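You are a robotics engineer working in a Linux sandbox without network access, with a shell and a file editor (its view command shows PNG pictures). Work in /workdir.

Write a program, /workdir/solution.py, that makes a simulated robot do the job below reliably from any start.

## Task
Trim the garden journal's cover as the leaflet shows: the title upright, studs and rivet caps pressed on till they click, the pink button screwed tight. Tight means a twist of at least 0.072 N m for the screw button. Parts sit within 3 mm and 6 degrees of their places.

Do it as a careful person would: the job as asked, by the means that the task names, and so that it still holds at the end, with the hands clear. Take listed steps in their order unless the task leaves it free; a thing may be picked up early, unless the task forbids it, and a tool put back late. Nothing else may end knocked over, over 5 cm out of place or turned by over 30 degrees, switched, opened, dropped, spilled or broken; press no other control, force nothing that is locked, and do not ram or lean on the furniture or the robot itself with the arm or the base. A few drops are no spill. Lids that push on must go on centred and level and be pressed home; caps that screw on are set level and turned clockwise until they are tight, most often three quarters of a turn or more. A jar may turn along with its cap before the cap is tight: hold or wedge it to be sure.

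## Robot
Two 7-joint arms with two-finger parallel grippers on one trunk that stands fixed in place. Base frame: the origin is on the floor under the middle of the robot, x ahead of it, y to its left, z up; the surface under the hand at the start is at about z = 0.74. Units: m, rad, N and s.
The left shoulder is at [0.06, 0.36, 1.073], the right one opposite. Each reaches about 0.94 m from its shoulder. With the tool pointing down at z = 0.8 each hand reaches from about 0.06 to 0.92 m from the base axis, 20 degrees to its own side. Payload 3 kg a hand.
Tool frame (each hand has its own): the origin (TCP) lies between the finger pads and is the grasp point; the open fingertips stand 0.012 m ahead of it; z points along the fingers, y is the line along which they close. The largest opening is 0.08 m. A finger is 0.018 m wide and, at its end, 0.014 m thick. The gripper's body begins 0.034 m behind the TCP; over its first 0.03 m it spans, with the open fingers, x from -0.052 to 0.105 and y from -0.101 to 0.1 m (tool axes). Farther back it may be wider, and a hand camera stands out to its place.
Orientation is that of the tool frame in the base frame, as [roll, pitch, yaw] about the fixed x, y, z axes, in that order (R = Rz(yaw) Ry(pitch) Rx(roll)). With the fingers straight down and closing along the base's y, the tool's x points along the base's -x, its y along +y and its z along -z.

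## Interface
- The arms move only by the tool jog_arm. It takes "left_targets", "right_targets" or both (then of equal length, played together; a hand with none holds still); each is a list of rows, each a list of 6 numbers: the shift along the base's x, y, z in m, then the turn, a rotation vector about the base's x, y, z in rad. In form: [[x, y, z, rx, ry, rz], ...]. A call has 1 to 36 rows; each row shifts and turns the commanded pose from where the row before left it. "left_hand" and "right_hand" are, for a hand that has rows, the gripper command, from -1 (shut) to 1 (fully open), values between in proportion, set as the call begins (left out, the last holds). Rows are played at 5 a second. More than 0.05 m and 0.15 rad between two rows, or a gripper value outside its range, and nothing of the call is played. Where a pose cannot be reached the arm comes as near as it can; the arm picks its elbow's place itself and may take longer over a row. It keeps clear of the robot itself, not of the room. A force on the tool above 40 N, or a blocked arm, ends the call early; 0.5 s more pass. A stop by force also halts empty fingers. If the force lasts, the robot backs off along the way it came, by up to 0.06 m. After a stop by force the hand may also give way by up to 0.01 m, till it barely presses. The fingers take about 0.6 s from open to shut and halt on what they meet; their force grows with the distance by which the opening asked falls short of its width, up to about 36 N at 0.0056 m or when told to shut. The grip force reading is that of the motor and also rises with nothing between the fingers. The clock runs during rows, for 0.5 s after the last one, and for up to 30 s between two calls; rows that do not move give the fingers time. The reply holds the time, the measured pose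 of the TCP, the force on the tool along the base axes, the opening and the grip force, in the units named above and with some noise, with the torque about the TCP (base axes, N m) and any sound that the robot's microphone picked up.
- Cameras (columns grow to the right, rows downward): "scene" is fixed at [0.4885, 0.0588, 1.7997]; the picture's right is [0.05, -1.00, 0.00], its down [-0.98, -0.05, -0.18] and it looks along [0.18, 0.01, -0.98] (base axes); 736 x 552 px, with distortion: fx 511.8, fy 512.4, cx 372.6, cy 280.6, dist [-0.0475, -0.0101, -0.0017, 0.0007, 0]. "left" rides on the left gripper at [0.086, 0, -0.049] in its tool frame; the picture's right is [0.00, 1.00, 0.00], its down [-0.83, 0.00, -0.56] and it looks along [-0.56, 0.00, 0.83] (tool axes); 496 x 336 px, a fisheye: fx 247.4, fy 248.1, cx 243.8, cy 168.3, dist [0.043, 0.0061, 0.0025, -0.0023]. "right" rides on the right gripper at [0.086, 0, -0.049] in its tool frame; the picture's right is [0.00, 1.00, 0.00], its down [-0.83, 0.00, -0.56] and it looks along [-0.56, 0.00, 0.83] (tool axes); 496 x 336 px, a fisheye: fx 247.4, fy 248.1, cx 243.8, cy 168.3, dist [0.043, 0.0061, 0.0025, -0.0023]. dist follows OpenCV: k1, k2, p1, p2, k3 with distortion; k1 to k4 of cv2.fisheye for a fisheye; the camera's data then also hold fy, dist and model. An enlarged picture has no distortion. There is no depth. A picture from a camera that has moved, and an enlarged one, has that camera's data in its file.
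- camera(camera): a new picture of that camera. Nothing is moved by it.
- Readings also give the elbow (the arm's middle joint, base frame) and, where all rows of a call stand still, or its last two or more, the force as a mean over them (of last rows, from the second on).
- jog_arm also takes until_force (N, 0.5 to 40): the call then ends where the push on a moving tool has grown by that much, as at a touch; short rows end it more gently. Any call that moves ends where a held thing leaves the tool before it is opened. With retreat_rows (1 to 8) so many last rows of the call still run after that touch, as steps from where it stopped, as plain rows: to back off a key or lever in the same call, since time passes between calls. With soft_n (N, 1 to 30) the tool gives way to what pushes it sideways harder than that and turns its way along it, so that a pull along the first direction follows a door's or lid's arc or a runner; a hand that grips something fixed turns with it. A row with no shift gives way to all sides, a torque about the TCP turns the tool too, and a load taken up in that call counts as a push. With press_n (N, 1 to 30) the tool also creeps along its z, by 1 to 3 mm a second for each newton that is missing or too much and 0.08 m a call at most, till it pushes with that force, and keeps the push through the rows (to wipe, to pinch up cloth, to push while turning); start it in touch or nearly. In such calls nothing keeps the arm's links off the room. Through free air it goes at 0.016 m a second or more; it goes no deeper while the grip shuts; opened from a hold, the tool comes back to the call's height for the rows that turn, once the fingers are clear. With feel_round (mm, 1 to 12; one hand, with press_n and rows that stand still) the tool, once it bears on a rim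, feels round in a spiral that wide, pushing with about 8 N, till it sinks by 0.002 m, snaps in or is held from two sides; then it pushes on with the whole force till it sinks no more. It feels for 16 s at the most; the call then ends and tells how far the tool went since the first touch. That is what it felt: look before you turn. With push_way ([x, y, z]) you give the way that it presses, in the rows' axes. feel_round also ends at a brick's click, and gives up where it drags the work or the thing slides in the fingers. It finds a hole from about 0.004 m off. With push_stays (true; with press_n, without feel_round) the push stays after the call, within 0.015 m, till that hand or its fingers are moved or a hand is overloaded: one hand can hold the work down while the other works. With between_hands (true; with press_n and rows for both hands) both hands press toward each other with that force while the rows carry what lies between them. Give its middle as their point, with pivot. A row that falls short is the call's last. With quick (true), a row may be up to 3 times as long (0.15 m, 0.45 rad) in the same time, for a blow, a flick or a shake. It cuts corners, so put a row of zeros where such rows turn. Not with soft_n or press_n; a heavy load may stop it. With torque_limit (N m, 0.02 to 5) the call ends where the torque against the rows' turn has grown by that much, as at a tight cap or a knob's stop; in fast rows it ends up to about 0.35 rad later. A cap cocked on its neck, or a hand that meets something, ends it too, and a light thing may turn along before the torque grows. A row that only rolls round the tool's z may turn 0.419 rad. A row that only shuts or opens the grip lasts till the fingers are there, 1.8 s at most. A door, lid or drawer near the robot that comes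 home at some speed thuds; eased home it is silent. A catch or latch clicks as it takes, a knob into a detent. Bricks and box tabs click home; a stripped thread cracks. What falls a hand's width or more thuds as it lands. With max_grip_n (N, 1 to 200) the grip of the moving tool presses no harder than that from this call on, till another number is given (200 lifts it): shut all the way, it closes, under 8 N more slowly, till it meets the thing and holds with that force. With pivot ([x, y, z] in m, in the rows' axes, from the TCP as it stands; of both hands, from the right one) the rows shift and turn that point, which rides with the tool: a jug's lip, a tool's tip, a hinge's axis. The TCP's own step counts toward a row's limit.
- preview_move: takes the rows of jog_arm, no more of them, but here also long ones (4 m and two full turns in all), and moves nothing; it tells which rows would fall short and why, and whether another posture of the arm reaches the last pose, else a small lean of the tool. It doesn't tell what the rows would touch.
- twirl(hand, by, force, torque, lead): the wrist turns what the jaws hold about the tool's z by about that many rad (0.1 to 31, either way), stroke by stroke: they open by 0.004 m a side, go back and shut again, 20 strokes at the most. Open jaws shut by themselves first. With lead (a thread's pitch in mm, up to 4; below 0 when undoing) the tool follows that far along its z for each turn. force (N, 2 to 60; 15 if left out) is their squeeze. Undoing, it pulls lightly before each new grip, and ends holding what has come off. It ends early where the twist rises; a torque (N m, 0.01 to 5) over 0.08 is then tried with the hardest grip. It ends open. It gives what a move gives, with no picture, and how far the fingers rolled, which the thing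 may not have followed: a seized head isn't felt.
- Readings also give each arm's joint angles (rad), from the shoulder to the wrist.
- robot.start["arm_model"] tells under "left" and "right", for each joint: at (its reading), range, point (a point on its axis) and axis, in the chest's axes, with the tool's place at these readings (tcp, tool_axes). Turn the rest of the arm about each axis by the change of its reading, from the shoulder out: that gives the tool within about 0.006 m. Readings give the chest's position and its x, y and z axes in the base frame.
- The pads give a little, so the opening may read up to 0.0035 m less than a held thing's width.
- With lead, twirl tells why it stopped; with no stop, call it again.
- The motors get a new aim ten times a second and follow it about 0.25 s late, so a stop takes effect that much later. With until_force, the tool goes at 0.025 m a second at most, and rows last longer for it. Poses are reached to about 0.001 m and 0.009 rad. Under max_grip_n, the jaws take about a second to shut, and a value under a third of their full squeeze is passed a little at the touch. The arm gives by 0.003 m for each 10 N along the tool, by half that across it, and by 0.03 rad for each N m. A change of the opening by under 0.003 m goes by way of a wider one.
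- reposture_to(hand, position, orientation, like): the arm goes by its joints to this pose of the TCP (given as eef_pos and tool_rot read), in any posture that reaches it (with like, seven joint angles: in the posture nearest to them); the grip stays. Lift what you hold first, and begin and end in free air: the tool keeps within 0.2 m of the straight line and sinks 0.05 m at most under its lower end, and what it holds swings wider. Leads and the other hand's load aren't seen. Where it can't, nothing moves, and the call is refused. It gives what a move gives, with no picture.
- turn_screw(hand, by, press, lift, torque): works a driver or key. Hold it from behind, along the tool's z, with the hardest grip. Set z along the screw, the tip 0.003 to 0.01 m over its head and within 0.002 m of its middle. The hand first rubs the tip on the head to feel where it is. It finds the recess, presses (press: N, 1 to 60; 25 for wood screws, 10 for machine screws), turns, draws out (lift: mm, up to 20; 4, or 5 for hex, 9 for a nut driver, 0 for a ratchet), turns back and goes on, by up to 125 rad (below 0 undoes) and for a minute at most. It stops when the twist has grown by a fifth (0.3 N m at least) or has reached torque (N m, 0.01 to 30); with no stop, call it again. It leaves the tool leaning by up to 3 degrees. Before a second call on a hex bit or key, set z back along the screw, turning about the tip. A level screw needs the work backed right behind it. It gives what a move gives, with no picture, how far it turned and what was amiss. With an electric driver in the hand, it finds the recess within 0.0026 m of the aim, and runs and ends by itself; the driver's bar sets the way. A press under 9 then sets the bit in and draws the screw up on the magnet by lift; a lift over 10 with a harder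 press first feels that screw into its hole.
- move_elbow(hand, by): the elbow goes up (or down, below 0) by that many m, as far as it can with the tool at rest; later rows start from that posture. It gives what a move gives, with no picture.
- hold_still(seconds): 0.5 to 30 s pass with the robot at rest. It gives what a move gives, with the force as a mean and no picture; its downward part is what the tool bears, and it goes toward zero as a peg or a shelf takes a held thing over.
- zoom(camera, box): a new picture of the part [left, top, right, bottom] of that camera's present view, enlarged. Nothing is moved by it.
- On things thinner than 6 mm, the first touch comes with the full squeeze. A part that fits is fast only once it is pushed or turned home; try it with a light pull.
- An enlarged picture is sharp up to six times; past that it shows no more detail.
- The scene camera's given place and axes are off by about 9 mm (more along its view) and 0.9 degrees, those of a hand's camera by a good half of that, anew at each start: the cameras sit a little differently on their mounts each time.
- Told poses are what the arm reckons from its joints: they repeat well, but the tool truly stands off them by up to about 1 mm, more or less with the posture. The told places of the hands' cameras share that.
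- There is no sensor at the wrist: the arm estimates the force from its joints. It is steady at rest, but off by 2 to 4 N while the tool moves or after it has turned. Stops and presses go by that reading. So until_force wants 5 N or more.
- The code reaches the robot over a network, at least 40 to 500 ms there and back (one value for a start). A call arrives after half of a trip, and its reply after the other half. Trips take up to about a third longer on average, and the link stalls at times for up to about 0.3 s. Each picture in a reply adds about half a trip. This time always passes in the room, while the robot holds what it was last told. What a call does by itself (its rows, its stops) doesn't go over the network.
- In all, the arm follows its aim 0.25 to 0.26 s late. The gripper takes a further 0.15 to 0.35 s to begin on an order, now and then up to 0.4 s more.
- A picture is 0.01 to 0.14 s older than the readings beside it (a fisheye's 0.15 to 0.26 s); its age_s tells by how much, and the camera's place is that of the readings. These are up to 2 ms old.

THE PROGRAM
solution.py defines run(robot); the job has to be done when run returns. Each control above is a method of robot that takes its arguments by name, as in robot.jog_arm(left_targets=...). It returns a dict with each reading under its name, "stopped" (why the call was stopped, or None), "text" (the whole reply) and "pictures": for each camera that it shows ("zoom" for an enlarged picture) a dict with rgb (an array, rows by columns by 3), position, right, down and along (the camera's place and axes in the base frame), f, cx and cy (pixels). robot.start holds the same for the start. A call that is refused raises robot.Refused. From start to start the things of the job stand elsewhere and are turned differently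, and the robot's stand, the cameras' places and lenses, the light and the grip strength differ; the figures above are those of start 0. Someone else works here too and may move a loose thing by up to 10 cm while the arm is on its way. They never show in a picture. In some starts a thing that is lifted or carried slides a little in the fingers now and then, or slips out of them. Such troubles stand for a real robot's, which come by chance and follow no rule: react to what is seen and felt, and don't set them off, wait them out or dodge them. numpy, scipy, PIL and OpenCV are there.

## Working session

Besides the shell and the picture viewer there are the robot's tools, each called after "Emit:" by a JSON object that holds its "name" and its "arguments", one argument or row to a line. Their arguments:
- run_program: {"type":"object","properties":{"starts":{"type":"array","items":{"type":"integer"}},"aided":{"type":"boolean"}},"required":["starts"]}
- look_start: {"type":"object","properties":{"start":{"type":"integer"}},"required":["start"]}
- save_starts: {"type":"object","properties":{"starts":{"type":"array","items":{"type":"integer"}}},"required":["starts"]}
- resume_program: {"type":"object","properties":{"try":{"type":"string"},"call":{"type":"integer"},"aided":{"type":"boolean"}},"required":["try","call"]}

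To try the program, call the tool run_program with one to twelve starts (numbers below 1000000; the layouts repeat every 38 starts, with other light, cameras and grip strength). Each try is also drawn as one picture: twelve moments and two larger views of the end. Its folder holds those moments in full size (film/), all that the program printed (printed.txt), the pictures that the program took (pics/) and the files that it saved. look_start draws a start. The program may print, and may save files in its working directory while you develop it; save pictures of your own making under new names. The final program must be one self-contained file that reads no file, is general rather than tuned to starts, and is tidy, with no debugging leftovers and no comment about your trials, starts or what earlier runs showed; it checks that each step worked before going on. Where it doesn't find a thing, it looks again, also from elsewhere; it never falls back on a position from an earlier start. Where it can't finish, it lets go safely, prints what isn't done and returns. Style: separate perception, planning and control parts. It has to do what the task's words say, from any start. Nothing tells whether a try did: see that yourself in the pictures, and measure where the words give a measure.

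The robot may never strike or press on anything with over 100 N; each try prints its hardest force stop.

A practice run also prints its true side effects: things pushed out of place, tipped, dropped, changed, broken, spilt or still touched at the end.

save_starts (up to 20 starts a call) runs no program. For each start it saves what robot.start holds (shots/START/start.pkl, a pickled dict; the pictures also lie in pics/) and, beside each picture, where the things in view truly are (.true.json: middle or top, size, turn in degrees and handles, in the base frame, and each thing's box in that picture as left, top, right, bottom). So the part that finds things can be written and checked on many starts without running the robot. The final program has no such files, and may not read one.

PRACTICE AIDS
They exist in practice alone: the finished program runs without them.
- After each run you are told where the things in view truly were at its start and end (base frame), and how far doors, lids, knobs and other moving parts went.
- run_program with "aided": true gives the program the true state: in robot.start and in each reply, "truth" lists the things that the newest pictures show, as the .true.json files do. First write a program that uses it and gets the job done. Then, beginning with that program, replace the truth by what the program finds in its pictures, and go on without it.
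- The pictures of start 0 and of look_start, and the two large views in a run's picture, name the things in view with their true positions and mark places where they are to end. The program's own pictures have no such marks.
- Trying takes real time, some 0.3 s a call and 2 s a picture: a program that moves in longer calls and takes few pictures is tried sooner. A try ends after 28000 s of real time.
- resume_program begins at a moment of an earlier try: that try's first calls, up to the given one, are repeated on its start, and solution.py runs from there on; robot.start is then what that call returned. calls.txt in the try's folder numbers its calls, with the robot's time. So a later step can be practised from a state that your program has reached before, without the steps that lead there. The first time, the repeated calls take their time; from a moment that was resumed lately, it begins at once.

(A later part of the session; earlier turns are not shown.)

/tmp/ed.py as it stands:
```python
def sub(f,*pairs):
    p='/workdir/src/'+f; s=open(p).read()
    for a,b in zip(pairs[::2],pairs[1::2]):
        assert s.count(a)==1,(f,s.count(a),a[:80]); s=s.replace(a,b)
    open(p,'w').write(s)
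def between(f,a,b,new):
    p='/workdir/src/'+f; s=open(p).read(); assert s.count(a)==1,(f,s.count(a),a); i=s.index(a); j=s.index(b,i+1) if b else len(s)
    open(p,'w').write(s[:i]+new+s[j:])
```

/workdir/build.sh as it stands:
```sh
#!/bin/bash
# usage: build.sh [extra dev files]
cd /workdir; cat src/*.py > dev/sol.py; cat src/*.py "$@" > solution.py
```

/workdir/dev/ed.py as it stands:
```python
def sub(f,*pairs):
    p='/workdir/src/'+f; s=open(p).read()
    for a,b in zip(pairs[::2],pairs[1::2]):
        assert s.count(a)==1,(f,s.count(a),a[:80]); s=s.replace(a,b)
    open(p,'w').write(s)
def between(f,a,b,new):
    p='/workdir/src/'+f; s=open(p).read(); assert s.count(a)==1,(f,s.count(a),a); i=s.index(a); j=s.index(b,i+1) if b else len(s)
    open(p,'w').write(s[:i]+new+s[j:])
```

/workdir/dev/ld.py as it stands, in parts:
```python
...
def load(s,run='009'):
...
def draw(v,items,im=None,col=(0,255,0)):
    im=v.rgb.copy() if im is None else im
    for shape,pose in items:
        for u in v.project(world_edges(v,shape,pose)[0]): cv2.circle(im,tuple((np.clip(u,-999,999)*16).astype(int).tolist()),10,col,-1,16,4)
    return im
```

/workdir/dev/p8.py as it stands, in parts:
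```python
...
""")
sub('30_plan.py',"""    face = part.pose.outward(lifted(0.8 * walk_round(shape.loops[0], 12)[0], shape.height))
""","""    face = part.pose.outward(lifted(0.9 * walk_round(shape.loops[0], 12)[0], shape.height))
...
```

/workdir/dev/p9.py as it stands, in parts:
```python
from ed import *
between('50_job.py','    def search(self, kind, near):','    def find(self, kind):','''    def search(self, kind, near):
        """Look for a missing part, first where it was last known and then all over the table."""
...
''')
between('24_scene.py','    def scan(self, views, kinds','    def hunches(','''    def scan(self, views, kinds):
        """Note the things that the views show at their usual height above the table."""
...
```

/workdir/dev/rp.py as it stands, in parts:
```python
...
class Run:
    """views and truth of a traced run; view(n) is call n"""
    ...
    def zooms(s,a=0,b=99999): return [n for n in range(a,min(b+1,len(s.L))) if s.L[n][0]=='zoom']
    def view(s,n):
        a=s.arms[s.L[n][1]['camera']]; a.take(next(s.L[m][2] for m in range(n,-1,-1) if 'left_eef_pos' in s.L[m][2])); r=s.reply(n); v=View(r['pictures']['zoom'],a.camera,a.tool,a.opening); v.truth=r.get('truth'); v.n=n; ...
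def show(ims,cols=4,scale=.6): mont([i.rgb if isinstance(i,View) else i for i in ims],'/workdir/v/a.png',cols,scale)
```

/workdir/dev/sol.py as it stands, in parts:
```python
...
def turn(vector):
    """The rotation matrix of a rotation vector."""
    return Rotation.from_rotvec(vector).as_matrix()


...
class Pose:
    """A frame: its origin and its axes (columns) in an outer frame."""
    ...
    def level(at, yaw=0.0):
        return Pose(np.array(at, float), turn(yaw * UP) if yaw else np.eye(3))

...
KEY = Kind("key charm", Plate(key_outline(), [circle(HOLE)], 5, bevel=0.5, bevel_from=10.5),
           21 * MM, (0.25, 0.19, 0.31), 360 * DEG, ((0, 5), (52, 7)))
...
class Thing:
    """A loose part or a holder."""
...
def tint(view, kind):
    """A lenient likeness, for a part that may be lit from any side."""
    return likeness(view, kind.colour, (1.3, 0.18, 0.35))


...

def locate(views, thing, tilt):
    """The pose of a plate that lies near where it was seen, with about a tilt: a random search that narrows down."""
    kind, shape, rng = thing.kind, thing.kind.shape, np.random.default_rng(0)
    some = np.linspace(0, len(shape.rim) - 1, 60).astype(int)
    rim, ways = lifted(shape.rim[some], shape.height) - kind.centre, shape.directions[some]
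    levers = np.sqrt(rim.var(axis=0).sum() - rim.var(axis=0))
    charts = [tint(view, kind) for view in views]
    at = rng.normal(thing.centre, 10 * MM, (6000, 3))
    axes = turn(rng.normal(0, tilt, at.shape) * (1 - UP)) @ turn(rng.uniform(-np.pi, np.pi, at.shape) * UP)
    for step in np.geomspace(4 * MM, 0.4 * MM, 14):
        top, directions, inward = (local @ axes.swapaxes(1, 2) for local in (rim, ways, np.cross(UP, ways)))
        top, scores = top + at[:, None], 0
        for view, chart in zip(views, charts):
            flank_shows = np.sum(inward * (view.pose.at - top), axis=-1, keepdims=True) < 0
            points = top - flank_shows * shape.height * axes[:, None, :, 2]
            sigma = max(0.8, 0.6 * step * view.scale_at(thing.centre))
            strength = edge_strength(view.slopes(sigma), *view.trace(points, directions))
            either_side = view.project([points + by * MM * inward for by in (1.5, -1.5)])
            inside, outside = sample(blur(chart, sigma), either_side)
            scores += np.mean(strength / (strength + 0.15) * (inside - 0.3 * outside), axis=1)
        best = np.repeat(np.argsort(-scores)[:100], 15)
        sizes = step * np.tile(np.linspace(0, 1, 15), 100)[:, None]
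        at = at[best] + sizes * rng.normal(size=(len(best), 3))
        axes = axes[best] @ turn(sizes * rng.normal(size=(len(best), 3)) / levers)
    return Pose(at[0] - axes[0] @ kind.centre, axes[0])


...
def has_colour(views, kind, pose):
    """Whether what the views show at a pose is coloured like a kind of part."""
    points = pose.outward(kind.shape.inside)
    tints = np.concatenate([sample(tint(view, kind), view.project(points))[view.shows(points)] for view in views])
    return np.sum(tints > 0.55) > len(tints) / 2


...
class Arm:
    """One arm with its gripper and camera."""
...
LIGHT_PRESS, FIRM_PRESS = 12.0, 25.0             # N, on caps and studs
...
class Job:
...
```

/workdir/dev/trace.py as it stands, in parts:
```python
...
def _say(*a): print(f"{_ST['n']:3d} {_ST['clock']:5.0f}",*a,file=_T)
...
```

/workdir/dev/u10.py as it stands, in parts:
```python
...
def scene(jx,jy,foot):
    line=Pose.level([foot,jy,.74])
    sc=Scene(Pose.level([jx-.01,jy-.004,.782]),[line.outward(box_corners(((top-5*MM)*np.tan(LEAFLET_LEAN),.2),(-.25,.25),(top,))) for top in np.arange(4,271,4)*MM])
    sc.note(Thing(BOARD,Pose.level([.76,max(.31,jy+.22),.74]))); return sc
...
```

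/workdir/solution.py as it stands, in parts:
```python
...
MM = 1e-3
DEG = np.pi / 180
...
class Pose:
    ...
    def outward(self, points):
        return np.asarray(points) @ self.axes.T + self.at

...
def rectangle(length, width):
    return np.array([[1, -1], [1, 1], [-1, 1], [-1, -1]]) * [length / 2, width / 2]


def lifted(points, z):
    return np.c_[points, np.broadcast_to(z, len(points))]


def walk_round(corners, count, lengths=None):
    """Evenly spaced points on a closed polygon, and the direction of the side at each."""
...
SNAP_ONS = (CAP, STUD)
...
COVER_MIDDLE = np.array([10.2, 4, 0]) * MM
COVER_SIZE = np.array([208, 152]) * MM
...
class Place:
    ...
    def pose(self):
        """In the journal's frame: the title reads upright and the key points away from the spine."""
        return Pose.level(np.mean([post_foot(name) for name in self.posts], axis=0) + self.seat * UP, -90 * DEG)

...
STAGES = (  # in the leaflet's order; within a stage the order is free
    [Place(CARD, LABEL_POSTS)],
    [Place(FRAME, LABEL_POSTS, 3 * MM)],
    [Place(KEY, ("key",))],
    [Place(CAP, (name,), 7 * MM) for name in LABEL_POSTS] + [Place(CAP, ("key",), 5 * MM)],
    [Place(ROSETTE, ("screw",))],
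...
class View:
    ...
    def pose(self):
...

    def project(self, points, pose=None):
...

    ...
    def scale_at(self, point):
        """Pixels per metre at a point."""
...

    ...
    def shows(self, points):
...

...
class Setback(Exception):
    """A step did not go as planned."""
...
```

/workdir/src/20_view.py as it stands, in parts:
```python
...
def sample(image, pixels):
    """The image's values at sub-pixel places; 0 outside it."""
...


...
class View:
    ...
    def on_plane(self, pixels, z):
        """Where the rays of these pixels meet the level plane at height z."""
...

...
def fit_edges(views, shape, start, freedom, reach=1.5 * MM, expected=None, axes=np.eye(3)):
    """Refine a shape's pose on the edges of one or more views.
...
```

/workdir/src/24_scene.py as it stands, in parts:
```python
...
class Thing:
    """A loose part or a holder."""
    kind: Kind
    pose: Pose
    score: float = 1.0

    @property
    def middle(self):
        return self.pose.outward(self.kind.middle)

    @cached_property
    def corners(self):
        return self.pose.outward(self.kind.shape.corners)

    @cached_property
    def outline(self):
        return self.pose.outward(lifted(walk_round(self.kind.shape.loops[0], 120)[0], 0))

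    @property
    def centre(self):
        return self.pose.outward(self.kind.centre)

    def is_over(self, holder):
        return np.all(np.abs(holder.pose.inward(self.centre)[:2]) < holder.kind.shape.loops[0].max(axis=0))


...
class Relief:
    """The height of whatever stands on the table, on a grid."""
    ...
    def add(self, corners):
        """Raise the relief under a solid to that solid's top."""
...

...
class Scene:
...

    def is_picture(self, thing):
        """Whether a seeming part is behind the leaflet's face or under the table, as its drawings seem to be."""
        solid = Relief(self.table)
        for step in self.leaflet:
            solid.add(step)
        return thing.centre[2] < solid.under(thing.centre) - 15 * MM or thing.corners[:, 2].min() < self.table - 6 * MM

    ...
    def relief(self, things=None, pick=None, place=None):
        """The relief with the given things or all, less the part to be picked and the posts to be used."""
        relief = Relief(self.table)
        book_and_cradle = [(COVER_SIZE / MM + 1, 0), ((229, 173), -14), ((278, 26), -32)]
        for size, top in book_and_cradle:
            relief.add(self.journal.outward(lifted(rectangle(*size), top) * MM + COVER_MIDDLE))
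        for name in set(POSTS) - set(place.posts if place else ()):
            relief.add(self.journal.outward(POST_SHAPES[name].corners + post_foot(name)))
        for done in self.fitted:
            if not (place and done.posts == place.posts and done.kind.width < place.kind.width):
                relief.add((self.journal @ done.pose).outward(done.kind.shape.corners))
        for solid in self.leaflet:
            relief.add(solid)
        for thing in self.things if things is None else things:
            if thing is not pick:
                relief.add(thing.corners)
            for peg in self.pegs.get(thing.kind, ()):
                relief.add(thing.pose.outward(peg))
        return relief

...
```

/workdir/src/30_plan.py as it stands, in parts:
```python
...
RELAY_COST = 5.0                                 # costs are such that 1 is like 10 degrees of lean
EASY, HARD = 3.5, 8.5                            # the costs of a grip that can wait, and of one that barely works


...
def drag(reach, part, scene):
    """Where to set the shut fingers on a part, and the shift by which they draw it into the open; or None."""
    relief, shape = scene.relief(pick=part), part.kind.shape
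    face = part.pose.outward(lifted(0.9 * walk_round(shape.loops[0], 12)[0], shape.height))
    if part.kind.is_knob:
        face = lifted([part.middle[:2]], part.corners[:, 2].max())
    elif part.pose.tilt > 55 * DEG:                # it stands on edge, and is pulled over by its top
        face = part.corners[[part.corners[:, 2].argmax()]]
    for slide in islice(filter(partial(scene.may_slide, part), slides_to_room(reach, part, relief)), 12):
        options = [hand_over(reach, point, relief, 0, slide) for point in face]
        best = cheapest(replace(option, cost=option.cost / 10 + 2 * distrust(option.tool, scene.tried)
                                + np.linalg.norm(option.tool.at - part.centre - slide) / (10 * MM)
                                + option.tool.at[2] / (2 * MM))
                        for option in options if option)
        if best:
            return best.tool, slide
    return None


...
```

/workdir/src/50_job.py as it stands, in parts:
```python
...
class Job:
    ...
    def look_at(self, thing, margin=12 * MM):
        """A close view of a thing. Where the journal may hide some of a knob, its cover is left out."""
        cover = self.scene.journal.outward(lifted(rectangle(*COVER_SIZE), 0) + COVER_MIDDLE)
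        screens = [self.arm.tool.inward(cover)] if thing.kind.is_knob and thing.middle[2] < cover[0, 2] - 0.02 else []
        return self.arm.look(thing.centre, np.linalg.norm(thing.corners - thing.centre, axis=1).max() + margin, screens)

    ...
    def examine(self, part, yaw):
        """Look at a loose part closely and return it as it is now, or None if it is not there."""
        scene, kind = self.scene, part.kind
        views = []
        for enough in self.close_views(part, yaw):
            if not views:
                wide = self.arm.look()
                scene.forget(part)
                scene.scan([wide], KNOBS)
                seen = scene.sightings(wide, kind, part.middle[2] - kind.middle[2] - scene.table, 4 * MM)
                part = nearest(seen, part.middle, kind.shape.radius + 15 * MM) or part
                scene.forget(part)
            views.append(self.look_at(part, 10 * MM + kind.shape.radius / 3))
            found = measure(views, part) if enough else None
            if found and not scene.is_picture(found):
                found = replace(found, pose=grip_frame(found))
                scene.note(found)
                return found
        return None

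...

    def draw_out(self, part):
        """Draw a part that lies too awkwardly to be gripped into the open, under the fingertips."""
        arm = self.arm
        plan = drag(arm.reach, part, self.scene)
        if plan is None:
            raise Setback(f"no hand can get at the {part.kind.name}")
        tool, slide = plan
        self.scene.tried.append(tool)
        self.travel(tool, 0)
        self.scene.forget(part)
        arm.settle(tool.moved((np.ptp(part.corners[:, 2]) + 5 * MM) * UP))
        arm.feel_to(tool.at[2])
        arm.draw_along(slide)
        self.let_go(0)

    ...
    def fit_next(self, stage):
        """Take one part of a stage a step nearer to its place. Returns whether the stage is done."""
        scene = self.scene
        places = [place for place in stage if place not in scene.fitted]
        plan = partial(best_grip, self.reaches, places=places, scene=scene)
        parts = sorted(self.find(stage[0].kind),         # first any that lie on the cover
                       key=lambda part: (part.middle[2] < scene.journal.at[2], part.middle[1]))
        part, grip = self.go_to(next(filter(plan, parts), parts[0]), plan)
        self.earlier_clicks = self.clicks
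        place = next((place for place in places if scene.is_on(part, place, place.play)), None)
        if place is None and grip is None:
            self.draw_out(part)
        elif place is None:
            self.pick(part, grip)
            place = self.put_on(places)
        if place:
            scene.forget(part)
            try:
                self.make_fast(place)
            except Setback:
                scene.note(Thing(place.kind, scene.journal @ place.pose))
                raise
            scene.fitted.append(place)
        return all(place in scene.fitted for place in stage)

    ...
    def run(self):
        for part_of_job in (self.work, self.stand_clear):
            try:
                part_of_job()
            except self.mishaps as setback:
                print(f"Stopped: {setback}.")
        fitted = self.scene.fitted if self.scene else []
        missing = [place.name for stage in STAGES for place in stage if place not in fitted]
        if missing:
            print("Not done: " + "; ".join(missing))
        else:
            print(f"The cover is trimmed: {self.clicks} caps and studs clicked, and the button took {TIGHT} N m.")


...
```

```bash
cd /workdir/dev; grep -l "press_from_above" ../runs/*/trace.txt; grep -h "LANDED" -B3 ../runs/0{29,30,31,35,36}_*/trace.txt | grep -A3 "INJECT key" | grep LANDED | cut -c1-80; grep -l "LANDED.* 90)" ../runs/031*/trace.txt;  cat > x2.py <<'E'
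from ed import *
sub('24_scene.py','done.kind.width < place.kind.width','done.kind.width <= place.kind.width',
'''less the part to be picked and the posts to be used."""''','''less the part to be picked and the place to be worked at."""''',
'''    def is_picture(self, thing):
        """Whether a seeming part is behind the leaflet's face or under the table, as its drawings seem to be."""
        solid = Relief(self.table)
        for step in self.leaflet:
            solid.add(step)
''','''    def is_illusion(self, thing):
        """Whether a seeming part is inside the journal, the table or the leaflet, as its drawings seem to be."""
        solid = Relief(self.table)
        for top in (self.cover, *self.leaflet):
            solid.add(top)
''','''    @property
    def bare_posts(self):''','''    @property
    def cover(self):
        """Its corners."""
        return self.journal.outward(lifted(rectangle(*COVER_SIZE), 0) + COVER_MIDDLE)

    @property
    def bare_posts(self):''')
sub('50_job.py','scene.is_picture','scene.is_illusion',
'''        cover = self.scene.journal.outward(lifted(rectangle(*COVER_SIZE), 0) + COVER_MIDDLE)
''','''        cover = self.scene.cover
''',
'''    def draw_out(self, part):
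        """Draw a part that lies too awkwardly to be gripped into the open, under the fingertips."""
        arm = self.arm
        plan = drag(arm.reach, part, self.scene)
        if plan is None:
            raise Setback(f"no hand can get at the {part.kind.name}")
        tool, slide = plan
''','''    def draw_out(self, part, tool, slide):
        """Draw a part that lies too awkwardly to be gripped into the open, under the fingertips."""
        arm = self.arm
''',
'''        if place is None and grip is None:
            self.draw_out(part)
        elif place is None:
''','''        doubtful = grip is None or (grip.cost > DOUBTFUL and part.pose.tilt < 45 * DEG)
        way_out = drag(self.arm.reach, part, scene) if place is None and doubtful else None
        if way_out:
            self.draw_out(part, *way_out)
        elif place is None:
''',
'''        missing = [place.name for stage in STAGES for place in stage if place not in fitted]
        if missing:''','''        missing = [place.name for stage in STAGES for place in stage if place not in fitted]
        silent = sum(place.kind in SNAP_ONS for place in fitted) - self.clicks
        if silent > 0:
            missing.append(f"the click of {silent} of the fitted caps and studs")
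        if missing:''')
sub('30_plan.py','''EASY, HARD = 3.5, 8.5                            # the costs of a grip that can wait, and of one that barely works
''','''EASY, HARD, DOUBTFUL = 3.5, 8.5, 16.0            # the costs of a grip that can wait, barely works, or rarely does
''',
'''    face = part.pose.outward(lifted(0.9 * walk_round(shape.loops[0], 12)[0], shape.height))
''','''    face = part.pose.outward(lifted(0.9 * walk_round(shape.loops[0], 12)[0], shape.height * (part.pose.axes[2, 2] > 0)))
''',
'''    elif part.pose.tilt > 55 * DEG:                # it stands on edge, and is pulled over by its top''',
'''    elif abs(part.pose.axes[2, 2]) < 0.57:       # it stands on edge, and is pulled over by its top''')
E
python3 x2.py; cd ..; ./build.sh; awk 'length>120' solution.py; cd dev;  cat > x1.py <<'E'
from rp import *
R=Run('036_start60'); z=R.zooms(115,375)
V=[R.view(n) for n in z]; p=np.array([.693,-.170,.750])
V=[v for v in V if v.shows(p[None])[0]]
print([(v.n,round(v.scale_at(p)*MM,2)) for v in V])
def crop(v):
    u=v.project(p[None])[0]; r=v.scale_at(p)*.055
    M=np.array([[150/r,0,150-u[0]*150/r],[0,150/r,150-u[1]*150/r]]); return cv2.warpAffine(v.rgb,M,(300,300))
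show([crop(v) for v in V[:15]],5,1)
E
python3 x1.py
```

```text
../runs/021_start1/trace.txt
../runs/021_start7/trace.txt
../runs/022_start56/trace.txt
../runs/030_start52/trace.txt
../runs/035_start12/trace.txt
../runs/035_start2/trace.txt
../runs/035_start25/trace.txt
../runs/036_start20/trace.txt
../runs/036_start58/trace.txt
../runs/036_start62/trace.txt
118   242 LANDED (array([629., -73., 742.]), -135.0, 0)
153   378 LANDED (array([ 678., -131.,  746.]), -71.0, 25)
 96   222 LANDED (array([652.,  25., 784.]), -88.0, 0)
151   340 LANDED (array([706., -18., 742.]), -63.0, 180)
114   292 LANDED (array([608., -74., 742.]), -135.0, 180)
157   390 LANDED (array([864., -42., 742.]), -44.0, 0)
199   475 LANDED (array([ 788., -154.,  759.]), -105.0, 0)
176   387 LANDED (array([757.,  44., 750.]), 178.0, 90)
135   325 LANDED (array([ 701., -134.,  742.]), 10.0, 0)
156   345 LANDED (array([759., -96., 742.]), -130.0, 0)
145   335 LANDED (array([733., -68., 742.]), 162.0, 0)
173   390 LANDED (array([706., -17., 742.]), 12.0, 180)
122   265 LANDED (array([733.,  -9., 748.]), -93.0, 9)
104   250 LANDED (array([ 713., -160.,  742.]), -75.0, 0)
184   484 LANDED (array([ 791., -181.,  750.]), -60.0, 0)
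122   265 LANDED (array([753., -31., 742.]), -61.0, 0)
 96   239 LANDED (array([622., -29., 742.]), -124.0, 0)
 95   224 LANDED (array([718.,  -3., 764.]), -93.0, 37)
121   269 LANDED (array([684., -75., 784.]), -83.0, 0)
117   250 LANDED (array([ 693., -170.,  750.]), -111.0, 90)
../runs/031_start44/trace.txt
[(119, np.float64(1.05)), (121, np.float64(1.07)), (130, np.float64(1.31)), (133, np.float64(1.96)), (219, np.float64(1.05)), (221, np.float64(1.12)), (247, np.float64(1.07)), (249, np.float64(1.01)), (251, np.float64(0.92)), (280, np.float64(1.06)), (282, np.float64(1.06)), (284, np.float64(0.98)), (286, np.float64(1.06)), (296, np.float64(0.87)), (302, np.float64(1.0)), (304, np.float64(1.08)), (317, np.float64(1.03)), (319, np.float64(0.89)), (322, np.float64(1.04)), (324, np.float64(0.91)), (326, np.float64(1.59)), (327, np.float64(3.74)), (329, np.float64(3.75)), (331, np.float64(3.75)), (333, np.float64(1.58)), (334, np.float64(3.73)), (336, np.float64(3.78)), (338, np.float64(3.68))]
```

View /workdir/v/a.png

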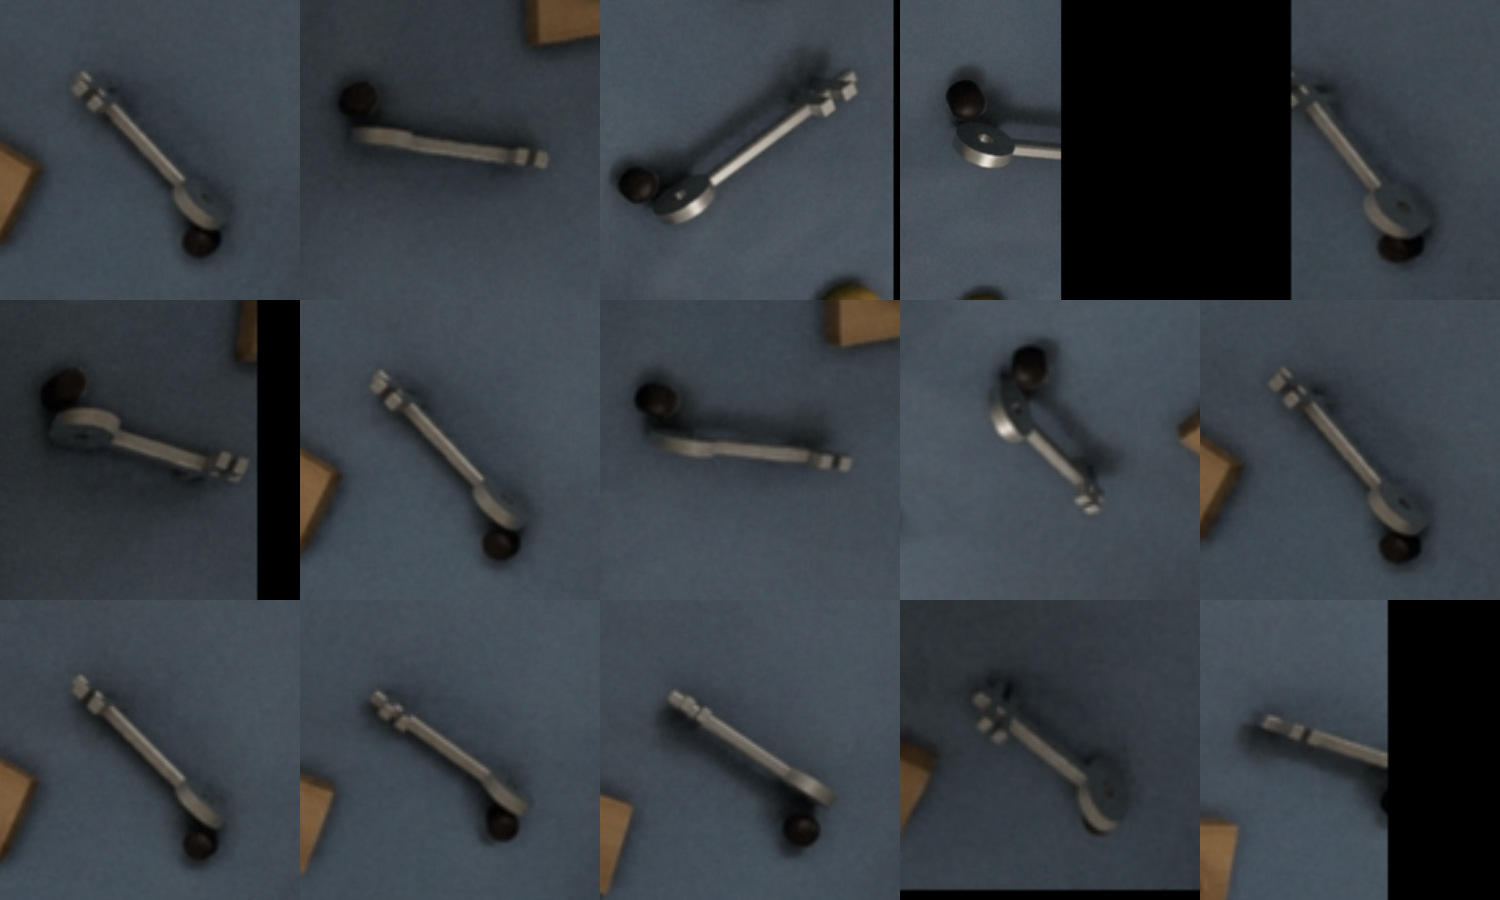

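```bash
cd /workdir/dev; sed -n '/^class Fit/,$p' ../src/20_view.py; cat > x4.py <<'E'
from rp import *
import inspect
src=inspect.getsource(sol.locate).replace('def locate(views, thing, tilt)','def locate(views, thing, tilt, roll=0)').replace("    for step in np.geomspace","    axes = axes @ turn([roll,0,0])\n    for step in np.geomspace")
exec(src,sol.__dict__)
R=Run('036_start60')
true=Pose.level([.693,-.170,.750],-111*DEG)@Pose(np.zeros(3),turn([np.pi/2,0,0]))@Pose.level(-KEY.centre)
ims=[]
for ns in ((327,329),(327,329,331),(334,336),(334,336,338)):
    V=[R.view(n) for n in ns]
    f=fit_edges(V,KEY.shape,true,[3*MM]*3+[10*DEG]*3)
    pts=f.pose.outward(KEY.shape.inside); t=np.concatenate([sample(tint(v,KEY),v.project(pts))[v.shows(pts)] for v in V])
    print('true',f.support,f.seconded,f.in_view,f.pose.tilt/DEG,np.mean(t>.55))
    if len(ns)==3: ims+=[draw(v,[(KEY.shape,f.pose)]) for v in V]
    c=V[0].on_plane(np.array([[248,248]]),.755)[0]; print(c)
    for tilt,roll in((8,0),(25,0),(45,0),(8,90)):
        p=sol.locate(V,Thing(KEY,Pose.level(c-KEY.centre)),tilt*DEG,roll*DEG); f=fit_edges(V,KEY.shape,p,[3*MM]*3+[10*DEG]*3)
        print('  ',tilt,roll,round(f.support,2),f.pose.outward(KEY.centre)*1e3,round(f.pose.yaw/DEG),round(f.pose.tilt/DEG),has_colour(V,KEY,f.pose))
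show(ims,3,.8)
E
python3 x4.py
```

```text
class Fit:
    pose: Pose
    support: float      # the share of the edges in view that lie on an edge of the picture
    seconded: float     # the same in the second best view, if there are several
    in_view: float      # the share of the edges that are in view


def world_edges(view, shape, pose):
    points, directions = shape.edges(pose.inward(view.pose.at))
    return pose.outward(points), directions @ pose.axes.T


def edge_scores(view, shape, poses, shifts, blur_by):
    """How well each pose, moved by each shift, lays the shape's edges on those of the picture."""
    slopes = view.slopes(max(0.8, blur_by * view.scale_at(poses[0].at + shifts.mean(axis=0))))
    scores = []
    for pose in poses:
        points, directions = world_edges(view, shape, pose.moved(shifts.mean(axis=0)))
        some = slice(None, None, max(1, len(points) // 60))
        _, normals = view.trace(points[some], directions[some])
        pixels = view.project(points[some] + (shifts - shifts.mean(axis=0))[:, None])
        strength, clear = edge_strength(slopes, pixels, normals), sample(view.clear, pixels)
        scores.append(np.sum(clear * strength / (strength + 0.15), axis=1)
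                      / np.maximum(clear.sum(axis=1), 0.25 * clear.shape[1]))
    return np.array(scores)


def grid(reach, step, first=(1, 0, 0), second=(0, 1, 0)):
    """Shifts on a square grid in the plane of two directions."""
    ticks = np.arange(-round(reach / step), round(reach / step) + 1) * step
    return np.array([a * np.array(first) + b * np.array(second) for a in ticks for b in ticks])


def best_start(view, shape, poses, shifts, blur_by):
    scores = edge_scores(view, shape, poses, shifts, blur_by)
    which, shift = np.unravel_index(scores.argmax(), scores.shape)
    return poses[which].moved(shifts[shift])


def fit_edges(views, shape, start, freedom, reach=1.5 * MM, expected=None, axes=np.eye(3)):
    """Refine a shape's pose on the edges of one or more views.

    `freedom` holds the standard deviations of three shifts and three turns along `axes`,
    from the `expected` pose (the start, unless it is given).
    """
    pose, expected = start, expected or start
    stiffness = 1 / np.maximum(freedom, 1e-6) ** 2
    nudges = np.kron(np.diag([0.1 * MM, 0.002]), axes.T)
    for window, rounds in ((reach, 3), (max(reach / 2.5, 0.5 * MM), 3), (0.4 * MM, 2)):
        scales = [view.scale_at(pose.at) for view in views]
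        slopes = [view.slopes(max(0.8, 0.25 * window * scale)) for view, scale in zip(views, scales)]
        for _ in range(rounds):
            drift = np.r_[(pose.at - expected.at) @ axes, turn_between(expected.axes, pose.axes) @ axes]
            normal, pull = np.diag(stiffness), -stiffness * drift
            counts = []
            for view, scale, slope in zip(views, scales, slopes):
                points, directions = world_edges(view, shape, pose)
                pixels, normals = view.trace(points, directions)
                span = max(2.0, window * scale)
                gaps, strength = nearest_edges(slope, pixels, normals, span)
                clear = sample(view.clear, pixels) > 0.99
                found = clear & (sample(view.clear, pixels + gaps[:, None] * normals) > 0.5) & (strength > FAINT_EDGE)
                weights = found * strength / (strength + 0.15) / ((0.35 * span) ** 2 + gaps ** 2) / 4
                local = pose.inward(points)
                rates = np.stack([np.sum((view.project(pose.moved(n[:3], n[3:]).outward(local)) - pixels) * normals,
                                         axis=1) / np.linalg.norm(n) for n in nudges], axis=1)
                normal = normal + rates.T @ (weights[:, None] * rates)
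                pull = pull + rates.T @ (weights * gaps)
                counts.append([np.sum(found & (np.abs(gaps) < max(1.0, 0.25 * MM * scale))), clear.sum(), len(clear)])
            step = np.linalg.solve(normal, pull)
            pose = pose.moved(axes @ step[:3], axes @ step[3:])
    on_edge, shown, total = np.transpose(counts)
    return Fit(pose, on_edge.sum() / max(shown.sum(), 8), min(sorted(on_edge / np.maximum(shown, 8))[-2:]),
               shown.sum() / total.sum())
true 0.7068493150684931 0.6578947368421053 1.0 89.97798324839219 0.6477272727272727
[ 0.7  -0.17  0.76]
   8 0 0.48 [ 685.13 -169.39  736.9 ] -145 62 True
   25 0 0.52 [ 689.18 -166.58  742.3 ] -150 62 True
   45 0 0.59 [ 682.77 -158.16  731.22] -52 56 True
   8 90 0.46 [ 684.71 -168.94  735.86] -137 62 True
true 0.6312949640287769 0.6105263157894737 1.0 90.02614458975978 0.6994949494949495
[ 0.7  -0.17  0.76]
   8 0 0.4 [ 689.26 -173.93  747.37] -134 62 True
   25 0 0.39 [ 681.54 -176.01  734.92] -172 62 True
   45 0 0.44 [ 686.34 -173.69  742.04] -168 62 True
   8 90 0.29 [ 689.52 -168.39  749.8 ] -110 97 True
true 0.6639344262295082 0.6282722513089005 1.0 90.1415040412027 0.7386363636363636
[ 0.69 -0.18  0.76]
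   8 0 0.32 [ 695.16 -177.52  759.2 ] 84 78 True
   25 0 0.39 [ 692.09 -170.28  748.51] 77 74 True
   45 0 0.39 [ 692.01 -170.19  748.13] 77 74 True
   8 90 0.5 [ 693.6  -156.52  737.03] -98 73 True
true 0.5098743267504489 0.4712041884816754 1.0 90.94894117168587 0.8005050505050505
[ 0.69 -0.18  0.76]
   8 0 0.41 [ 692.65 -169.41  750.53] -111 87 True
   25 0 0.34 [ 691.59 -173.6   750.05] 68 99 True
   45 0 0.35 [ 691.56 -173.65  750.05] 68 99 True
   8 90 0.3 [ 692.3  -169.41  750.81] -110 82 True
```

View /workdir/v/a.png

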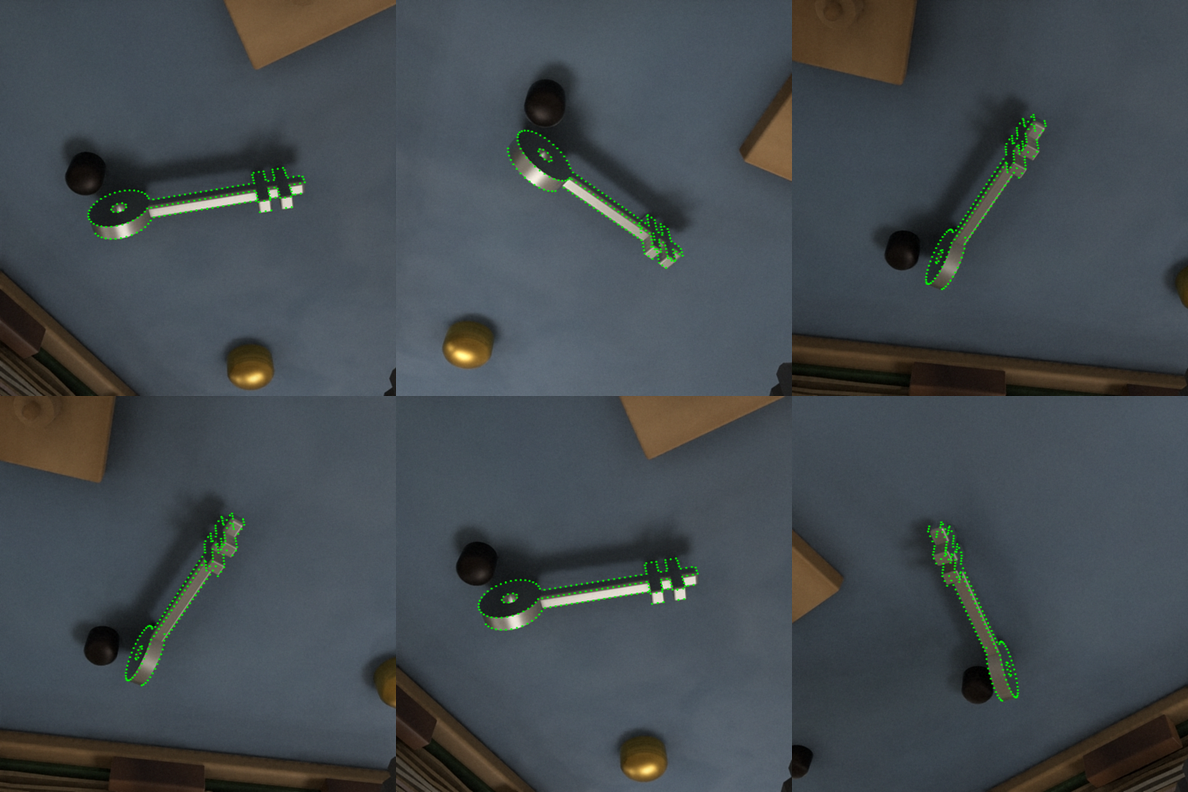

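```bash
cd /workdir; cat > dev/unpress.py <<'E'


# ---- dev: leave the first cap and the first stud unpressed
_UN={'owed':0}
_press=Arm.press
def _p(self,force,**k):
    job=_ST['job']
    if job.load and force==LIGHT_PRESS and job.load.kind not in _UN:
        _UN[job.load.kind]=1; _UN['owed']+=1; self.clicks+=1; _say('SKIPPED PRESS'); return
    return _press(self,force,**k)
Arm.press=_p
_again=Job.press_again
def _a(self):
    self.arms[0].clicks-=_UN['owed']; _UN['owed']=0; return _again(self)
Job.press_again=_a
E
./build.sh dev/trace.py dev/drop.py dev/unpress.py
```

```text
(no output)
```

Emit:
{"name": "run_program", "arguments": {
  "starts": [50,58,63,96,97,98],
  "aided": true
}}

```text
start 50: the program ran to its end; ended at 731 s after 242 calls; force stops 0; side effects: none; picture: runs/037_start50/film.png
truly, at the start (base frame, m): title card middle [0.662, 0.298, 0.758], turned -53.0 degrees; label frame middle [0.61, 0.258, 0.759], turned -53.0 degrees; lace rosette middle [0.532, 0.243, 0.759], turned -53.0 degrees; copper bezel middle [0.582, 0.177, 0.76], turned -53.0 degrees; key charm middle [0.738, -0.268, 0.759], turned -114.0 degrees; corner stud middle [0.666, -0.174, 0.746], turned -97.0 degrees; corner stud middle [0.597, -0.322, 0.746], turned 130.0 degrees; corner stud middle [0.653, -0.428, 0.746], turned -125.0 degrees; corner stud middle [0.832, -0.074, 0.746], turned 150.0 degrees; rivet cap middle [0.577, -0.242, 0.745], turned 63.0 degrees; rivet cap middle [0.5, -0.114, 0.745], turned 128.0 degrees; rivet cap middle [0.723, -0.17, 0.745], turned -87.0 degrees; screw button middle [0.484, -0.035, 0.748], turned -171.0 degrees; peg board middle [0.604, 0.254, 0.751], turned -53.0 degrees; garden journal middle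 [0.69, 0.0, 0.774], turned -90.0 degrees; charm rest middle [0.738, -0.268, 0.751], turned -114.0 degrees
truly, at the end (base frame, m): title card middle [0.66, 0.308, 0.749], turned -53.0 degrees; label frame middle [0.639, 0.281, 0.759], turned -52.0 degrees; lace rosette middle [0.561, 0.264, 0.759], turned -52.0 degrees; copper bezel middle [0.61, 0.2, 0.76], turned -53.0 degrees; key charm middle [0.738, -0.268, 0.759], turned -114.0 degrees; corner stud middle [0.666, -0.174, 0.746], turned -97.0 degrees; corner stud middle [0.597, -0.322, 0.746], turned 130.0 degrees; corner stud middle [0.653, -0.428, 0.746], turned -125.0 degrees; corner stud middle [0.459, 0.06, 0.746], turned -120.0 degrees; rivet cap middle [0.577, -0.242, 0.745], turned 63.0 degrees; rivet cap middle [0.5, -0.114, 0.745], turned 128.0 degrees; rivet cap middle [0.723, -0.17, 0.745], turned -87.0 degrees; screw button middle [0.484, -0.035, 0.748], turned -171.0 degrees
Setback: DROPPED title card.
Not done: title card (label, spine side and label, open side); label frame (label, spine side and label, open side); key charm (key); rivet cap (label, spine side); rivet cap (label, open side); rivet cap (key); lace rosette (screw); copper bezel (screw); screw button (screw); corner stud (head, spine side); corner stud (head, open side); corner stud (foot, spine side); corner stud (foot, open side)

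start 58: the program ran to its end; ended at 1917 s after 725 calls; force stops 0; side effects: none; picture: runs/037_start58/film.png
truly, at the start (base frame, m): title card middle [0.677, 0.306, 0.758], turned -83.0 degrees; label frame middle [0.612, 0.298, 0.759], turned -83.0 degrees; lace rosette middle [0.536, 0.323, 0.759], turned -83.0 degrees; copper bezel middle [0.547, 0.241, 0.76], turned -83.0 degrees; key charm middle [0.817, -0.081, 0.759], turned -94.0 degrees; corner stud middle [0.747, -0.072, 0.746], turned -133.0 degrees; corner stud middle [0.837, -0.233, 0.746], turned -178.0 degrees; corner stud middle [0.766, -0.23, 0.746], turned 121.0 degrees; corner stud middle [0.616, -0.241, 0.746], turned -47.0 degrees; rivet cap middle [0.797, 0.235, 0.745], turned -130.0 degrees; rivet cap middle [0.408, -0.161, 0.745], turned 72.0 degrees; rivet cap middle [0.519, -0.044, 0.745], turned -91.0 degrees; screw button middle [0.698, -0.112, 0.748], turned -19.0 degrees; peg board middle [0.605, 0.297, 0.751], turned -83.0 degrees; charm rest middle [0.817, -0.08, 0.751], turned -94.0 degrees; garden journal middle [0.69, 0.1, 0.774], turned -90.0 degrees
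truly, at the end (base frame, m): title card middle [0.74, 0.096, 0.783], turned -90.0 degrees; label frame middle [0.74, 0.095, 0.787], turned -90.0 degrees; lace rosette middle [0.681, 0.095, 0.784], turned -60.0 degrees; copper bezel middle [0.681, 0.095, 0.789], turned -93.0 degrees; key charm middle [0.628, 0.094, 0.784], turned -90.0 degrees; corner stud middle [0.775, 0.15, 0.788], turned 83.0 degrees; corner stud middle [0.607, 0.149, 0.788], turned -109.0 degrees; corner stud middle [0.775, 0.042, 0.788], turned -110.0 degrees; corner stud middle [0.607, 0.041, 0.788], turned -28.0 degrees; rivet cap middle [0.74, 0.13, 0.795], turned -138.0 degrees; rivet cap middle [0.628, 0.119, 0.792], turned 83.0 degrees; rivet cap middle [0.74, 0.06, 0.795], turned -71.0 degrees; screw button middle [0.681, 0.095, 0.8], turned -78.0 degrees; peg board middle [0.605, 0.297, 0.751], turned -83.0 degrees
Setback: DROPPED key charm.
Setback: the part is not where it was seen.
Setback: the part is not where it was seen.
Setback: the part is not where it was seen.
Setback: the part is not where it was seen.
Setback: DROPPED copper bezel.
Setback: DROPPED screw button.
Setback: the part did not come up with the fingers.
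Setback: DROPPED corner stud.
The cover is trimmed: 7 caps and studs clicked, and the button took 0.11 N m.

start 63: the program ran to its end; ended at 1978 s after 768 calls; force stops 0; side effects: none; picture: runs/037_start63/film.png
truly, at the start (base frame, m): title card middle [0.678, 0.296, 0.758], turned -98.0 degrees; label frame middle [0.614, 0.306, 0.759], turned -98.0 degrees; lace rosette middle [0.548, 0.351, 0.759], turned -98.0 degrees; copper bezel middle [0.536, 0.269, 0.76], turned -98.0 degrees; key charm middle [0.809, -0.208, 0.759], turned -74.0 degrees; corner stud middle [0.76, -0.092, 0.746], turned -57.0 degrees; corner stud middle [0.622, -0.091, 0.746], turned -10.0 degrees; corner stud middle [0.54, -0.018, 0.746], turned 65.0 degrees; corner stud middle [0.661, -0.251, 0.746], turned -90.0 degrees; rivet cap middle [0.545, 0.099, 0.745], turned -130.0 degrees; rivet cap middle [0.821, -0.123, 0.745], turned -118.0 degrees; rivet cap middle [0.498, 0.093, 0.745], turned 168.0 degrees; screw button middle [0.562, -0.106, 0.748], turned 109.0 degrees; peg board middle [0.606, 0.307, 0.751], turned -98.0 degrees; charm rest middle [0.809, -0.207, 0.751], turned -74.0 degrees; garden journal middle [0.69, 0.05, 0.774], turned -90.0 degrees
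truly, at the end (base frame, m): title card middle [0.74, 0.046, 0.783], turned -90.0 degrees; label frame middle [0.74, 0.046, 0.787], turned -90.0 degrees; lace rosette middle [0.681, 0.046, 0.784], turned -90.0 degrees; copper bezel middle [0.681, 0.045, 0.789], turned -108.0 degrees; key charm middle [0.627, 0.044, 0.784], turned -90.0 degrees; corner stud middle [0.607, 0.1, 0.788], turned -36.0 degrees; corner stud middle [0.775, 0.1, 0.788], turned -29.0 degrees; corner stud middle [0.775, -0.008, 0.788], turned 34.0 degrees; corner stud middle [0.607, -0.008, 0.788], turned -69.0 degrees; rivet cap middle [0.74, 0.081, 0.795], turned -172.0 degrees; rivet cap middle [0.74, 0.011, 0.795], turned -66.0 degrees; rivet cap middle [0.628, 0.07, 0.792], turned 178.0 degrees; screw button middle [0.681, 0.046, 0.8], turned 107.0 degrees; peg board middle [0.606, 0.307, 0.751], turned -99.0 degrees
Setback: DROPPED title card.
Setback: DROPPED label frame.
Setback: DROPPED key charm.
Setback: the part is not where it was seen.
Setback: the part is not where it was seen.
Setback: the part is not where it was seen.
Setback: the part is not where it was seen.
Setback: the part is not where it was seen.
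Setback: DROPPED rivet cap.
Setback: DROPPED lace rosette.
Setback: DROPPED screw button.
The cover is trimmed: 7 caps and studs clicked, and the button took 0.11 N m.

start 96: the program ran to its end; ended at 1726 s after 616 calls; force stops 0; side effects: none; picture: runs/037_start96/film.png
truly, at the start (base frame, m): title card middle [0.677, 0.306, 0.758], turned -83.0 degrees; label frame middle [0.612, 0.298, 0.759], turned -83.0 degrees; lace rosette middle [0.536, 0.323, 0.759], turned -83.0 degrees; copper bezel middle [0.547, 0.241, 0.76], turned -83.0 degrees; key charm middle [0.817, -0.081, 0.759], turned -94.0 degrees; corner stud middle [0.747, -0.072, 0.746], turned -133.0 degrees; corner stud middle [0.837, -0.233, 0.746], turned -178.0 degrees; corner stud middle [0.766, -0.23, 0.746], turned 121.0 degrees; corner stud middle [0.616, -0.241, 0.746], turned -47.0 degrees; rivet cap middle [0.797, 0.235, 0.745], turned -130.0 degrees; rivet cap middle [0.408, -0.161, 0.745], turned 72.0 degrees; rivet cap middle [0.519, -0.044, 0.745], turned -91.0 degrees; screw button middle [0.698, -0.112, 0.748], turned -19.0 degrees; peg board middle [0.605, 0.297, 0.751], turned -83.0 degrees; garden journal middle [0.69, 0.1, 0.774], turned -90.0 degrees; charm rest middle [0.817, -0.08, 0.751], turned -94.0 degrees
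truly, at the end (base frame, m): title card middle [0.739, 0.095, 0.783], turned -90.0 degrees; label frame middle [0.739, 0.096, 0.787], turned -90.0 degrees; lace rosette middle [0.681, 0.096, 0.784], turned -60.0 degrees; copper bezel middle [0.68, 0.095, 0.789], turned -92.0 degrees; key charm middle [0.627, 0.094, 0.784], turned -90.0 degrees; corner stud middle [0.65, -0.242, 0.746], turned 45.0 degrees; corner stud middle [0.774, 0.042, 0.788], turned -72.0 degrees; corner stud middle [0.606, 0.15, 0.788], turned 150.0 degrees; corner stud middle [0.607, 0.042, 0.789], turned -26.0 degrees; rivet cap middle [0.739, 0.131, 0.795], turned -179.0 degrees; rivet cap middle [0.627, 0.12, 0.792], turned 82.0 degrees; rivet cap middle [0.739, 0.061, 0.795], turned -71.0 degrees; screw button middle [0.68, 0.096, 0.8], turned -14.0 degrees; garden journal middle [0.69, 0.1, 0.774], turned -90.0 degrees; charm rest middle [0.817, -0.08, 0.751], turned -94.0 degrees; leaflet middle [0.994, 0.138, 0.873], turned -89.0 degrees
Setback: DROPPED key charm.
Setback: DROPPED rivet cap.
Setback: the part did not come up with the fingers.
Setback: DROPPED corner stud.
Setback: DROPPED corner stud.
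Setback: no hand can grip the corner stud.
Setback: no hand can grip the corner stud.
Setback: no hand can grip the corner stud.
Setback: no hand can grip the corner stud.
Setback: no hand can grip the corner stud.
Setback: no hand can grip the corner stud.
Setback: no hand can grip the corner stud.
Setback: no hand can grip the corner stud.
Setback: no hand can grip the corner stud.
Setback: no hand can grip the corner stud.
Setback: no hand can grip the corner stud.
Setback: no hand can grip the corner stud.
Setback: no hand can grip the corner stud.
Setback: no hand can grip the corner stud.
Setback: no hand can grip the corner stud.
Setback: no hand can grip the corner stud.
Setback: no hand can grip the corner stud.
Setback: no hand can grip the corner stud.
Setback: no hand can grip the corner stud.
Setback: no hand can grip the corner stud.

start 97: the program ran to its end; ended at 1490 s after 586 calls; force stops 0; side effects: none; picture: runs/037_start97/film.png
truly, at the start (base frame, m): title card middle [0.654, 0.201, 0.758], turned -105.0 degrees; label frame middle [0.592, 0.218, 0.759], turned -105.0 degrees; lace rosette middle [0.531, 0.27, 0.759], turned -105.0 degrees; copper bezel middle [0.51, 0.19, 0.76], turned -105.0 degrees; key charm middle [0.825, -0.245, 0.759], turned -67.0 degrees; corner stud middle [0.652, -0.337, 0.746], turned 73.0 degrees; corner stud middle [0.566, -0.18, 0.746], turned -78.0 degrees; corner stud middle [0.512, -0.183, 0.746], turned 165.0 degrees; corner stud middle [0.725, -0.211, 0.746], turned -127.0 degrees; rivet cap middle [0.579, -0.247, 0.745], turned 39.0 degrees; rivet cap middle [0.81, -0.333, 0.745], turned 86.0 degrees; rivet cap middle [0.806, -0.126, 0.745], turned -13.0 degrees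; screw button middle [0.513, -0.27, 0.748], turned 5.0 degrees; peg board middle [0.584, 0.22, 0.751], turned -105.0 degrees; garden journal middle [0.69, 0.0, 0.774], turned -90.0 degrees; charm rest middle [0.824, -0.244, 0.751], turned -67.0 degrees
truly, at the end (base frame, m): title card middle [0.74, -0.005, 0.783], turned -90.0 degrees; label frame middle [0.74, -0.005, 0.787], turned -90.0 degrees; lace rosette middle [0.681, -0.004, 0.784], turned -90.0 degrees; copper bezel middle [0.681, -0.005, 0.789], turned 173.0 degrees; key charm middle [0.628, -0.007, 0.784], turned -89.0 degrees; corner stud middle [0.607, -0.059, 0.788], turned 93.0 degrees; corner stud middle [0.775, -0.059, 0.788], turned -39.0 degrees; corner stud middle [0.775, 0.049, 0.788], turned 146.0 degrees; corner stud middle [0.607, 0.049, 0.788], turned -93.0 degrees; rivet cap middle [0.74, 0.03, 0.795], turned -9.0 degrees; rivet cap middle [0.74, -0.04, 0.795], turned 106.0 degrees; rivet cap middle [0.628, 0.019, 0.792], turned 57.0 degrees; screw button middle [0.681, -0.005, 0.8], turned 7.0 degrees
Setback: DROPPED title card.
Setback: DROPPED rivet cap.
Setback: DROPPED rivet cap.
Setback: DROPPED copper bezel.
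Setback: DROPPED screw button.
Setback: DROPPED corner stud.
Setback: DROPPED corner stud.
The cover is trimmed: 7 caps and studs clicked, and the button took 0.11 N m.

start 98: the program ran to its end; ended at 1464 s after 533 calls; force stops 0; side effects: none; picture: runs/037_start98/film.png
truly, at the start (base frame, m): title card middle [0.725, 0.325, 0.758], turned -58.0 degrees; label frame middle [0.67, 0.29, 0.759], turned -58.0 degrees; lace rosette middle [0.59, 0.281, 0.759], turned -58.0 degrees; copper bezel middle [0.635, 0.211, 0.76], turned -58.0 degrees; key charm middle [0.736, -0.254, 0.759], turned -95.0 degrees; corner stud middle [0.601, -0.142, 0.746], turned 132.0 degrees; corner stud middle [0.536, -0.249, 0.746], turned 145.0 degrees; corner stud middle [0.846, -0.276, 0.746], turned -1.0 degrees; corner stud middle [0.671, -0.321, 0.746], turned 78.0 degrees; rivet cap middle [0.539, 0.061, 0.745], turned 159.0 degrees; rivet cap middle [0.811, -0.16, 0.745], turned 120.0 degrees; rivet cap middle [0.718, -0.142, 0.745], turned -55.0 degrees; screw button middle [0.517, -0.331, 0.748], turned 136.0 degrees; charm rest middle [0.736, -0.254, 0.751], turned -95.0 degrees; peg board middle [0.663, 0.286, 0.751], turned -58.0 degrees; garden journal middle [0.69, 0.0, 0.774], turned -90.0 degrees
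truly, at the end (base frame, m): title card middle [0.74, -0.005, 0.783], turned -90.0 degrees; label frame middle [0.74, -0.004, 0.787], turned -90.0 degrees; lace rosette middle [0.681, -0.004, 0.784], turned 90.0 degrees; copper bezel middle [0.681, -0.005, 0.789], turned -79.0 degrees; key charm middle [0.628, -0.006, 0.784], turned -90.0 degrees; corner stud middle [0.775, 0.05, 0.788], turned 121.0 degrees; corner stud middle [0.607, 0.05, 0.788], turned 169.0 degrees; corner stud middle [0.775, -0.058, 0.788], turned 88.0 degrees; corner stud middle [0.607, -0.058, 0.788], turned 98.0 degrees; rivet cap middle [0.74, 0.031, 0.795], turned 130.0 degrees; rivet cap middle [0.74, -0.039, 0.796], turned 130.0 degrees; rivet cap middle [0.628, 0.02, 0.792], turned -35.0 degrees; screw button middle [0.681, -0.004, 0.8], turned 146.0 degrees
Setback: DROPPED label frame.
Setback: DROPPED lace rosette.
Setback: DROPPED screw button.
Setback: DROPPED corner stud.
The cover is trimmed: 7 caps and studs clicked, and the button took 0.11 N m.
```

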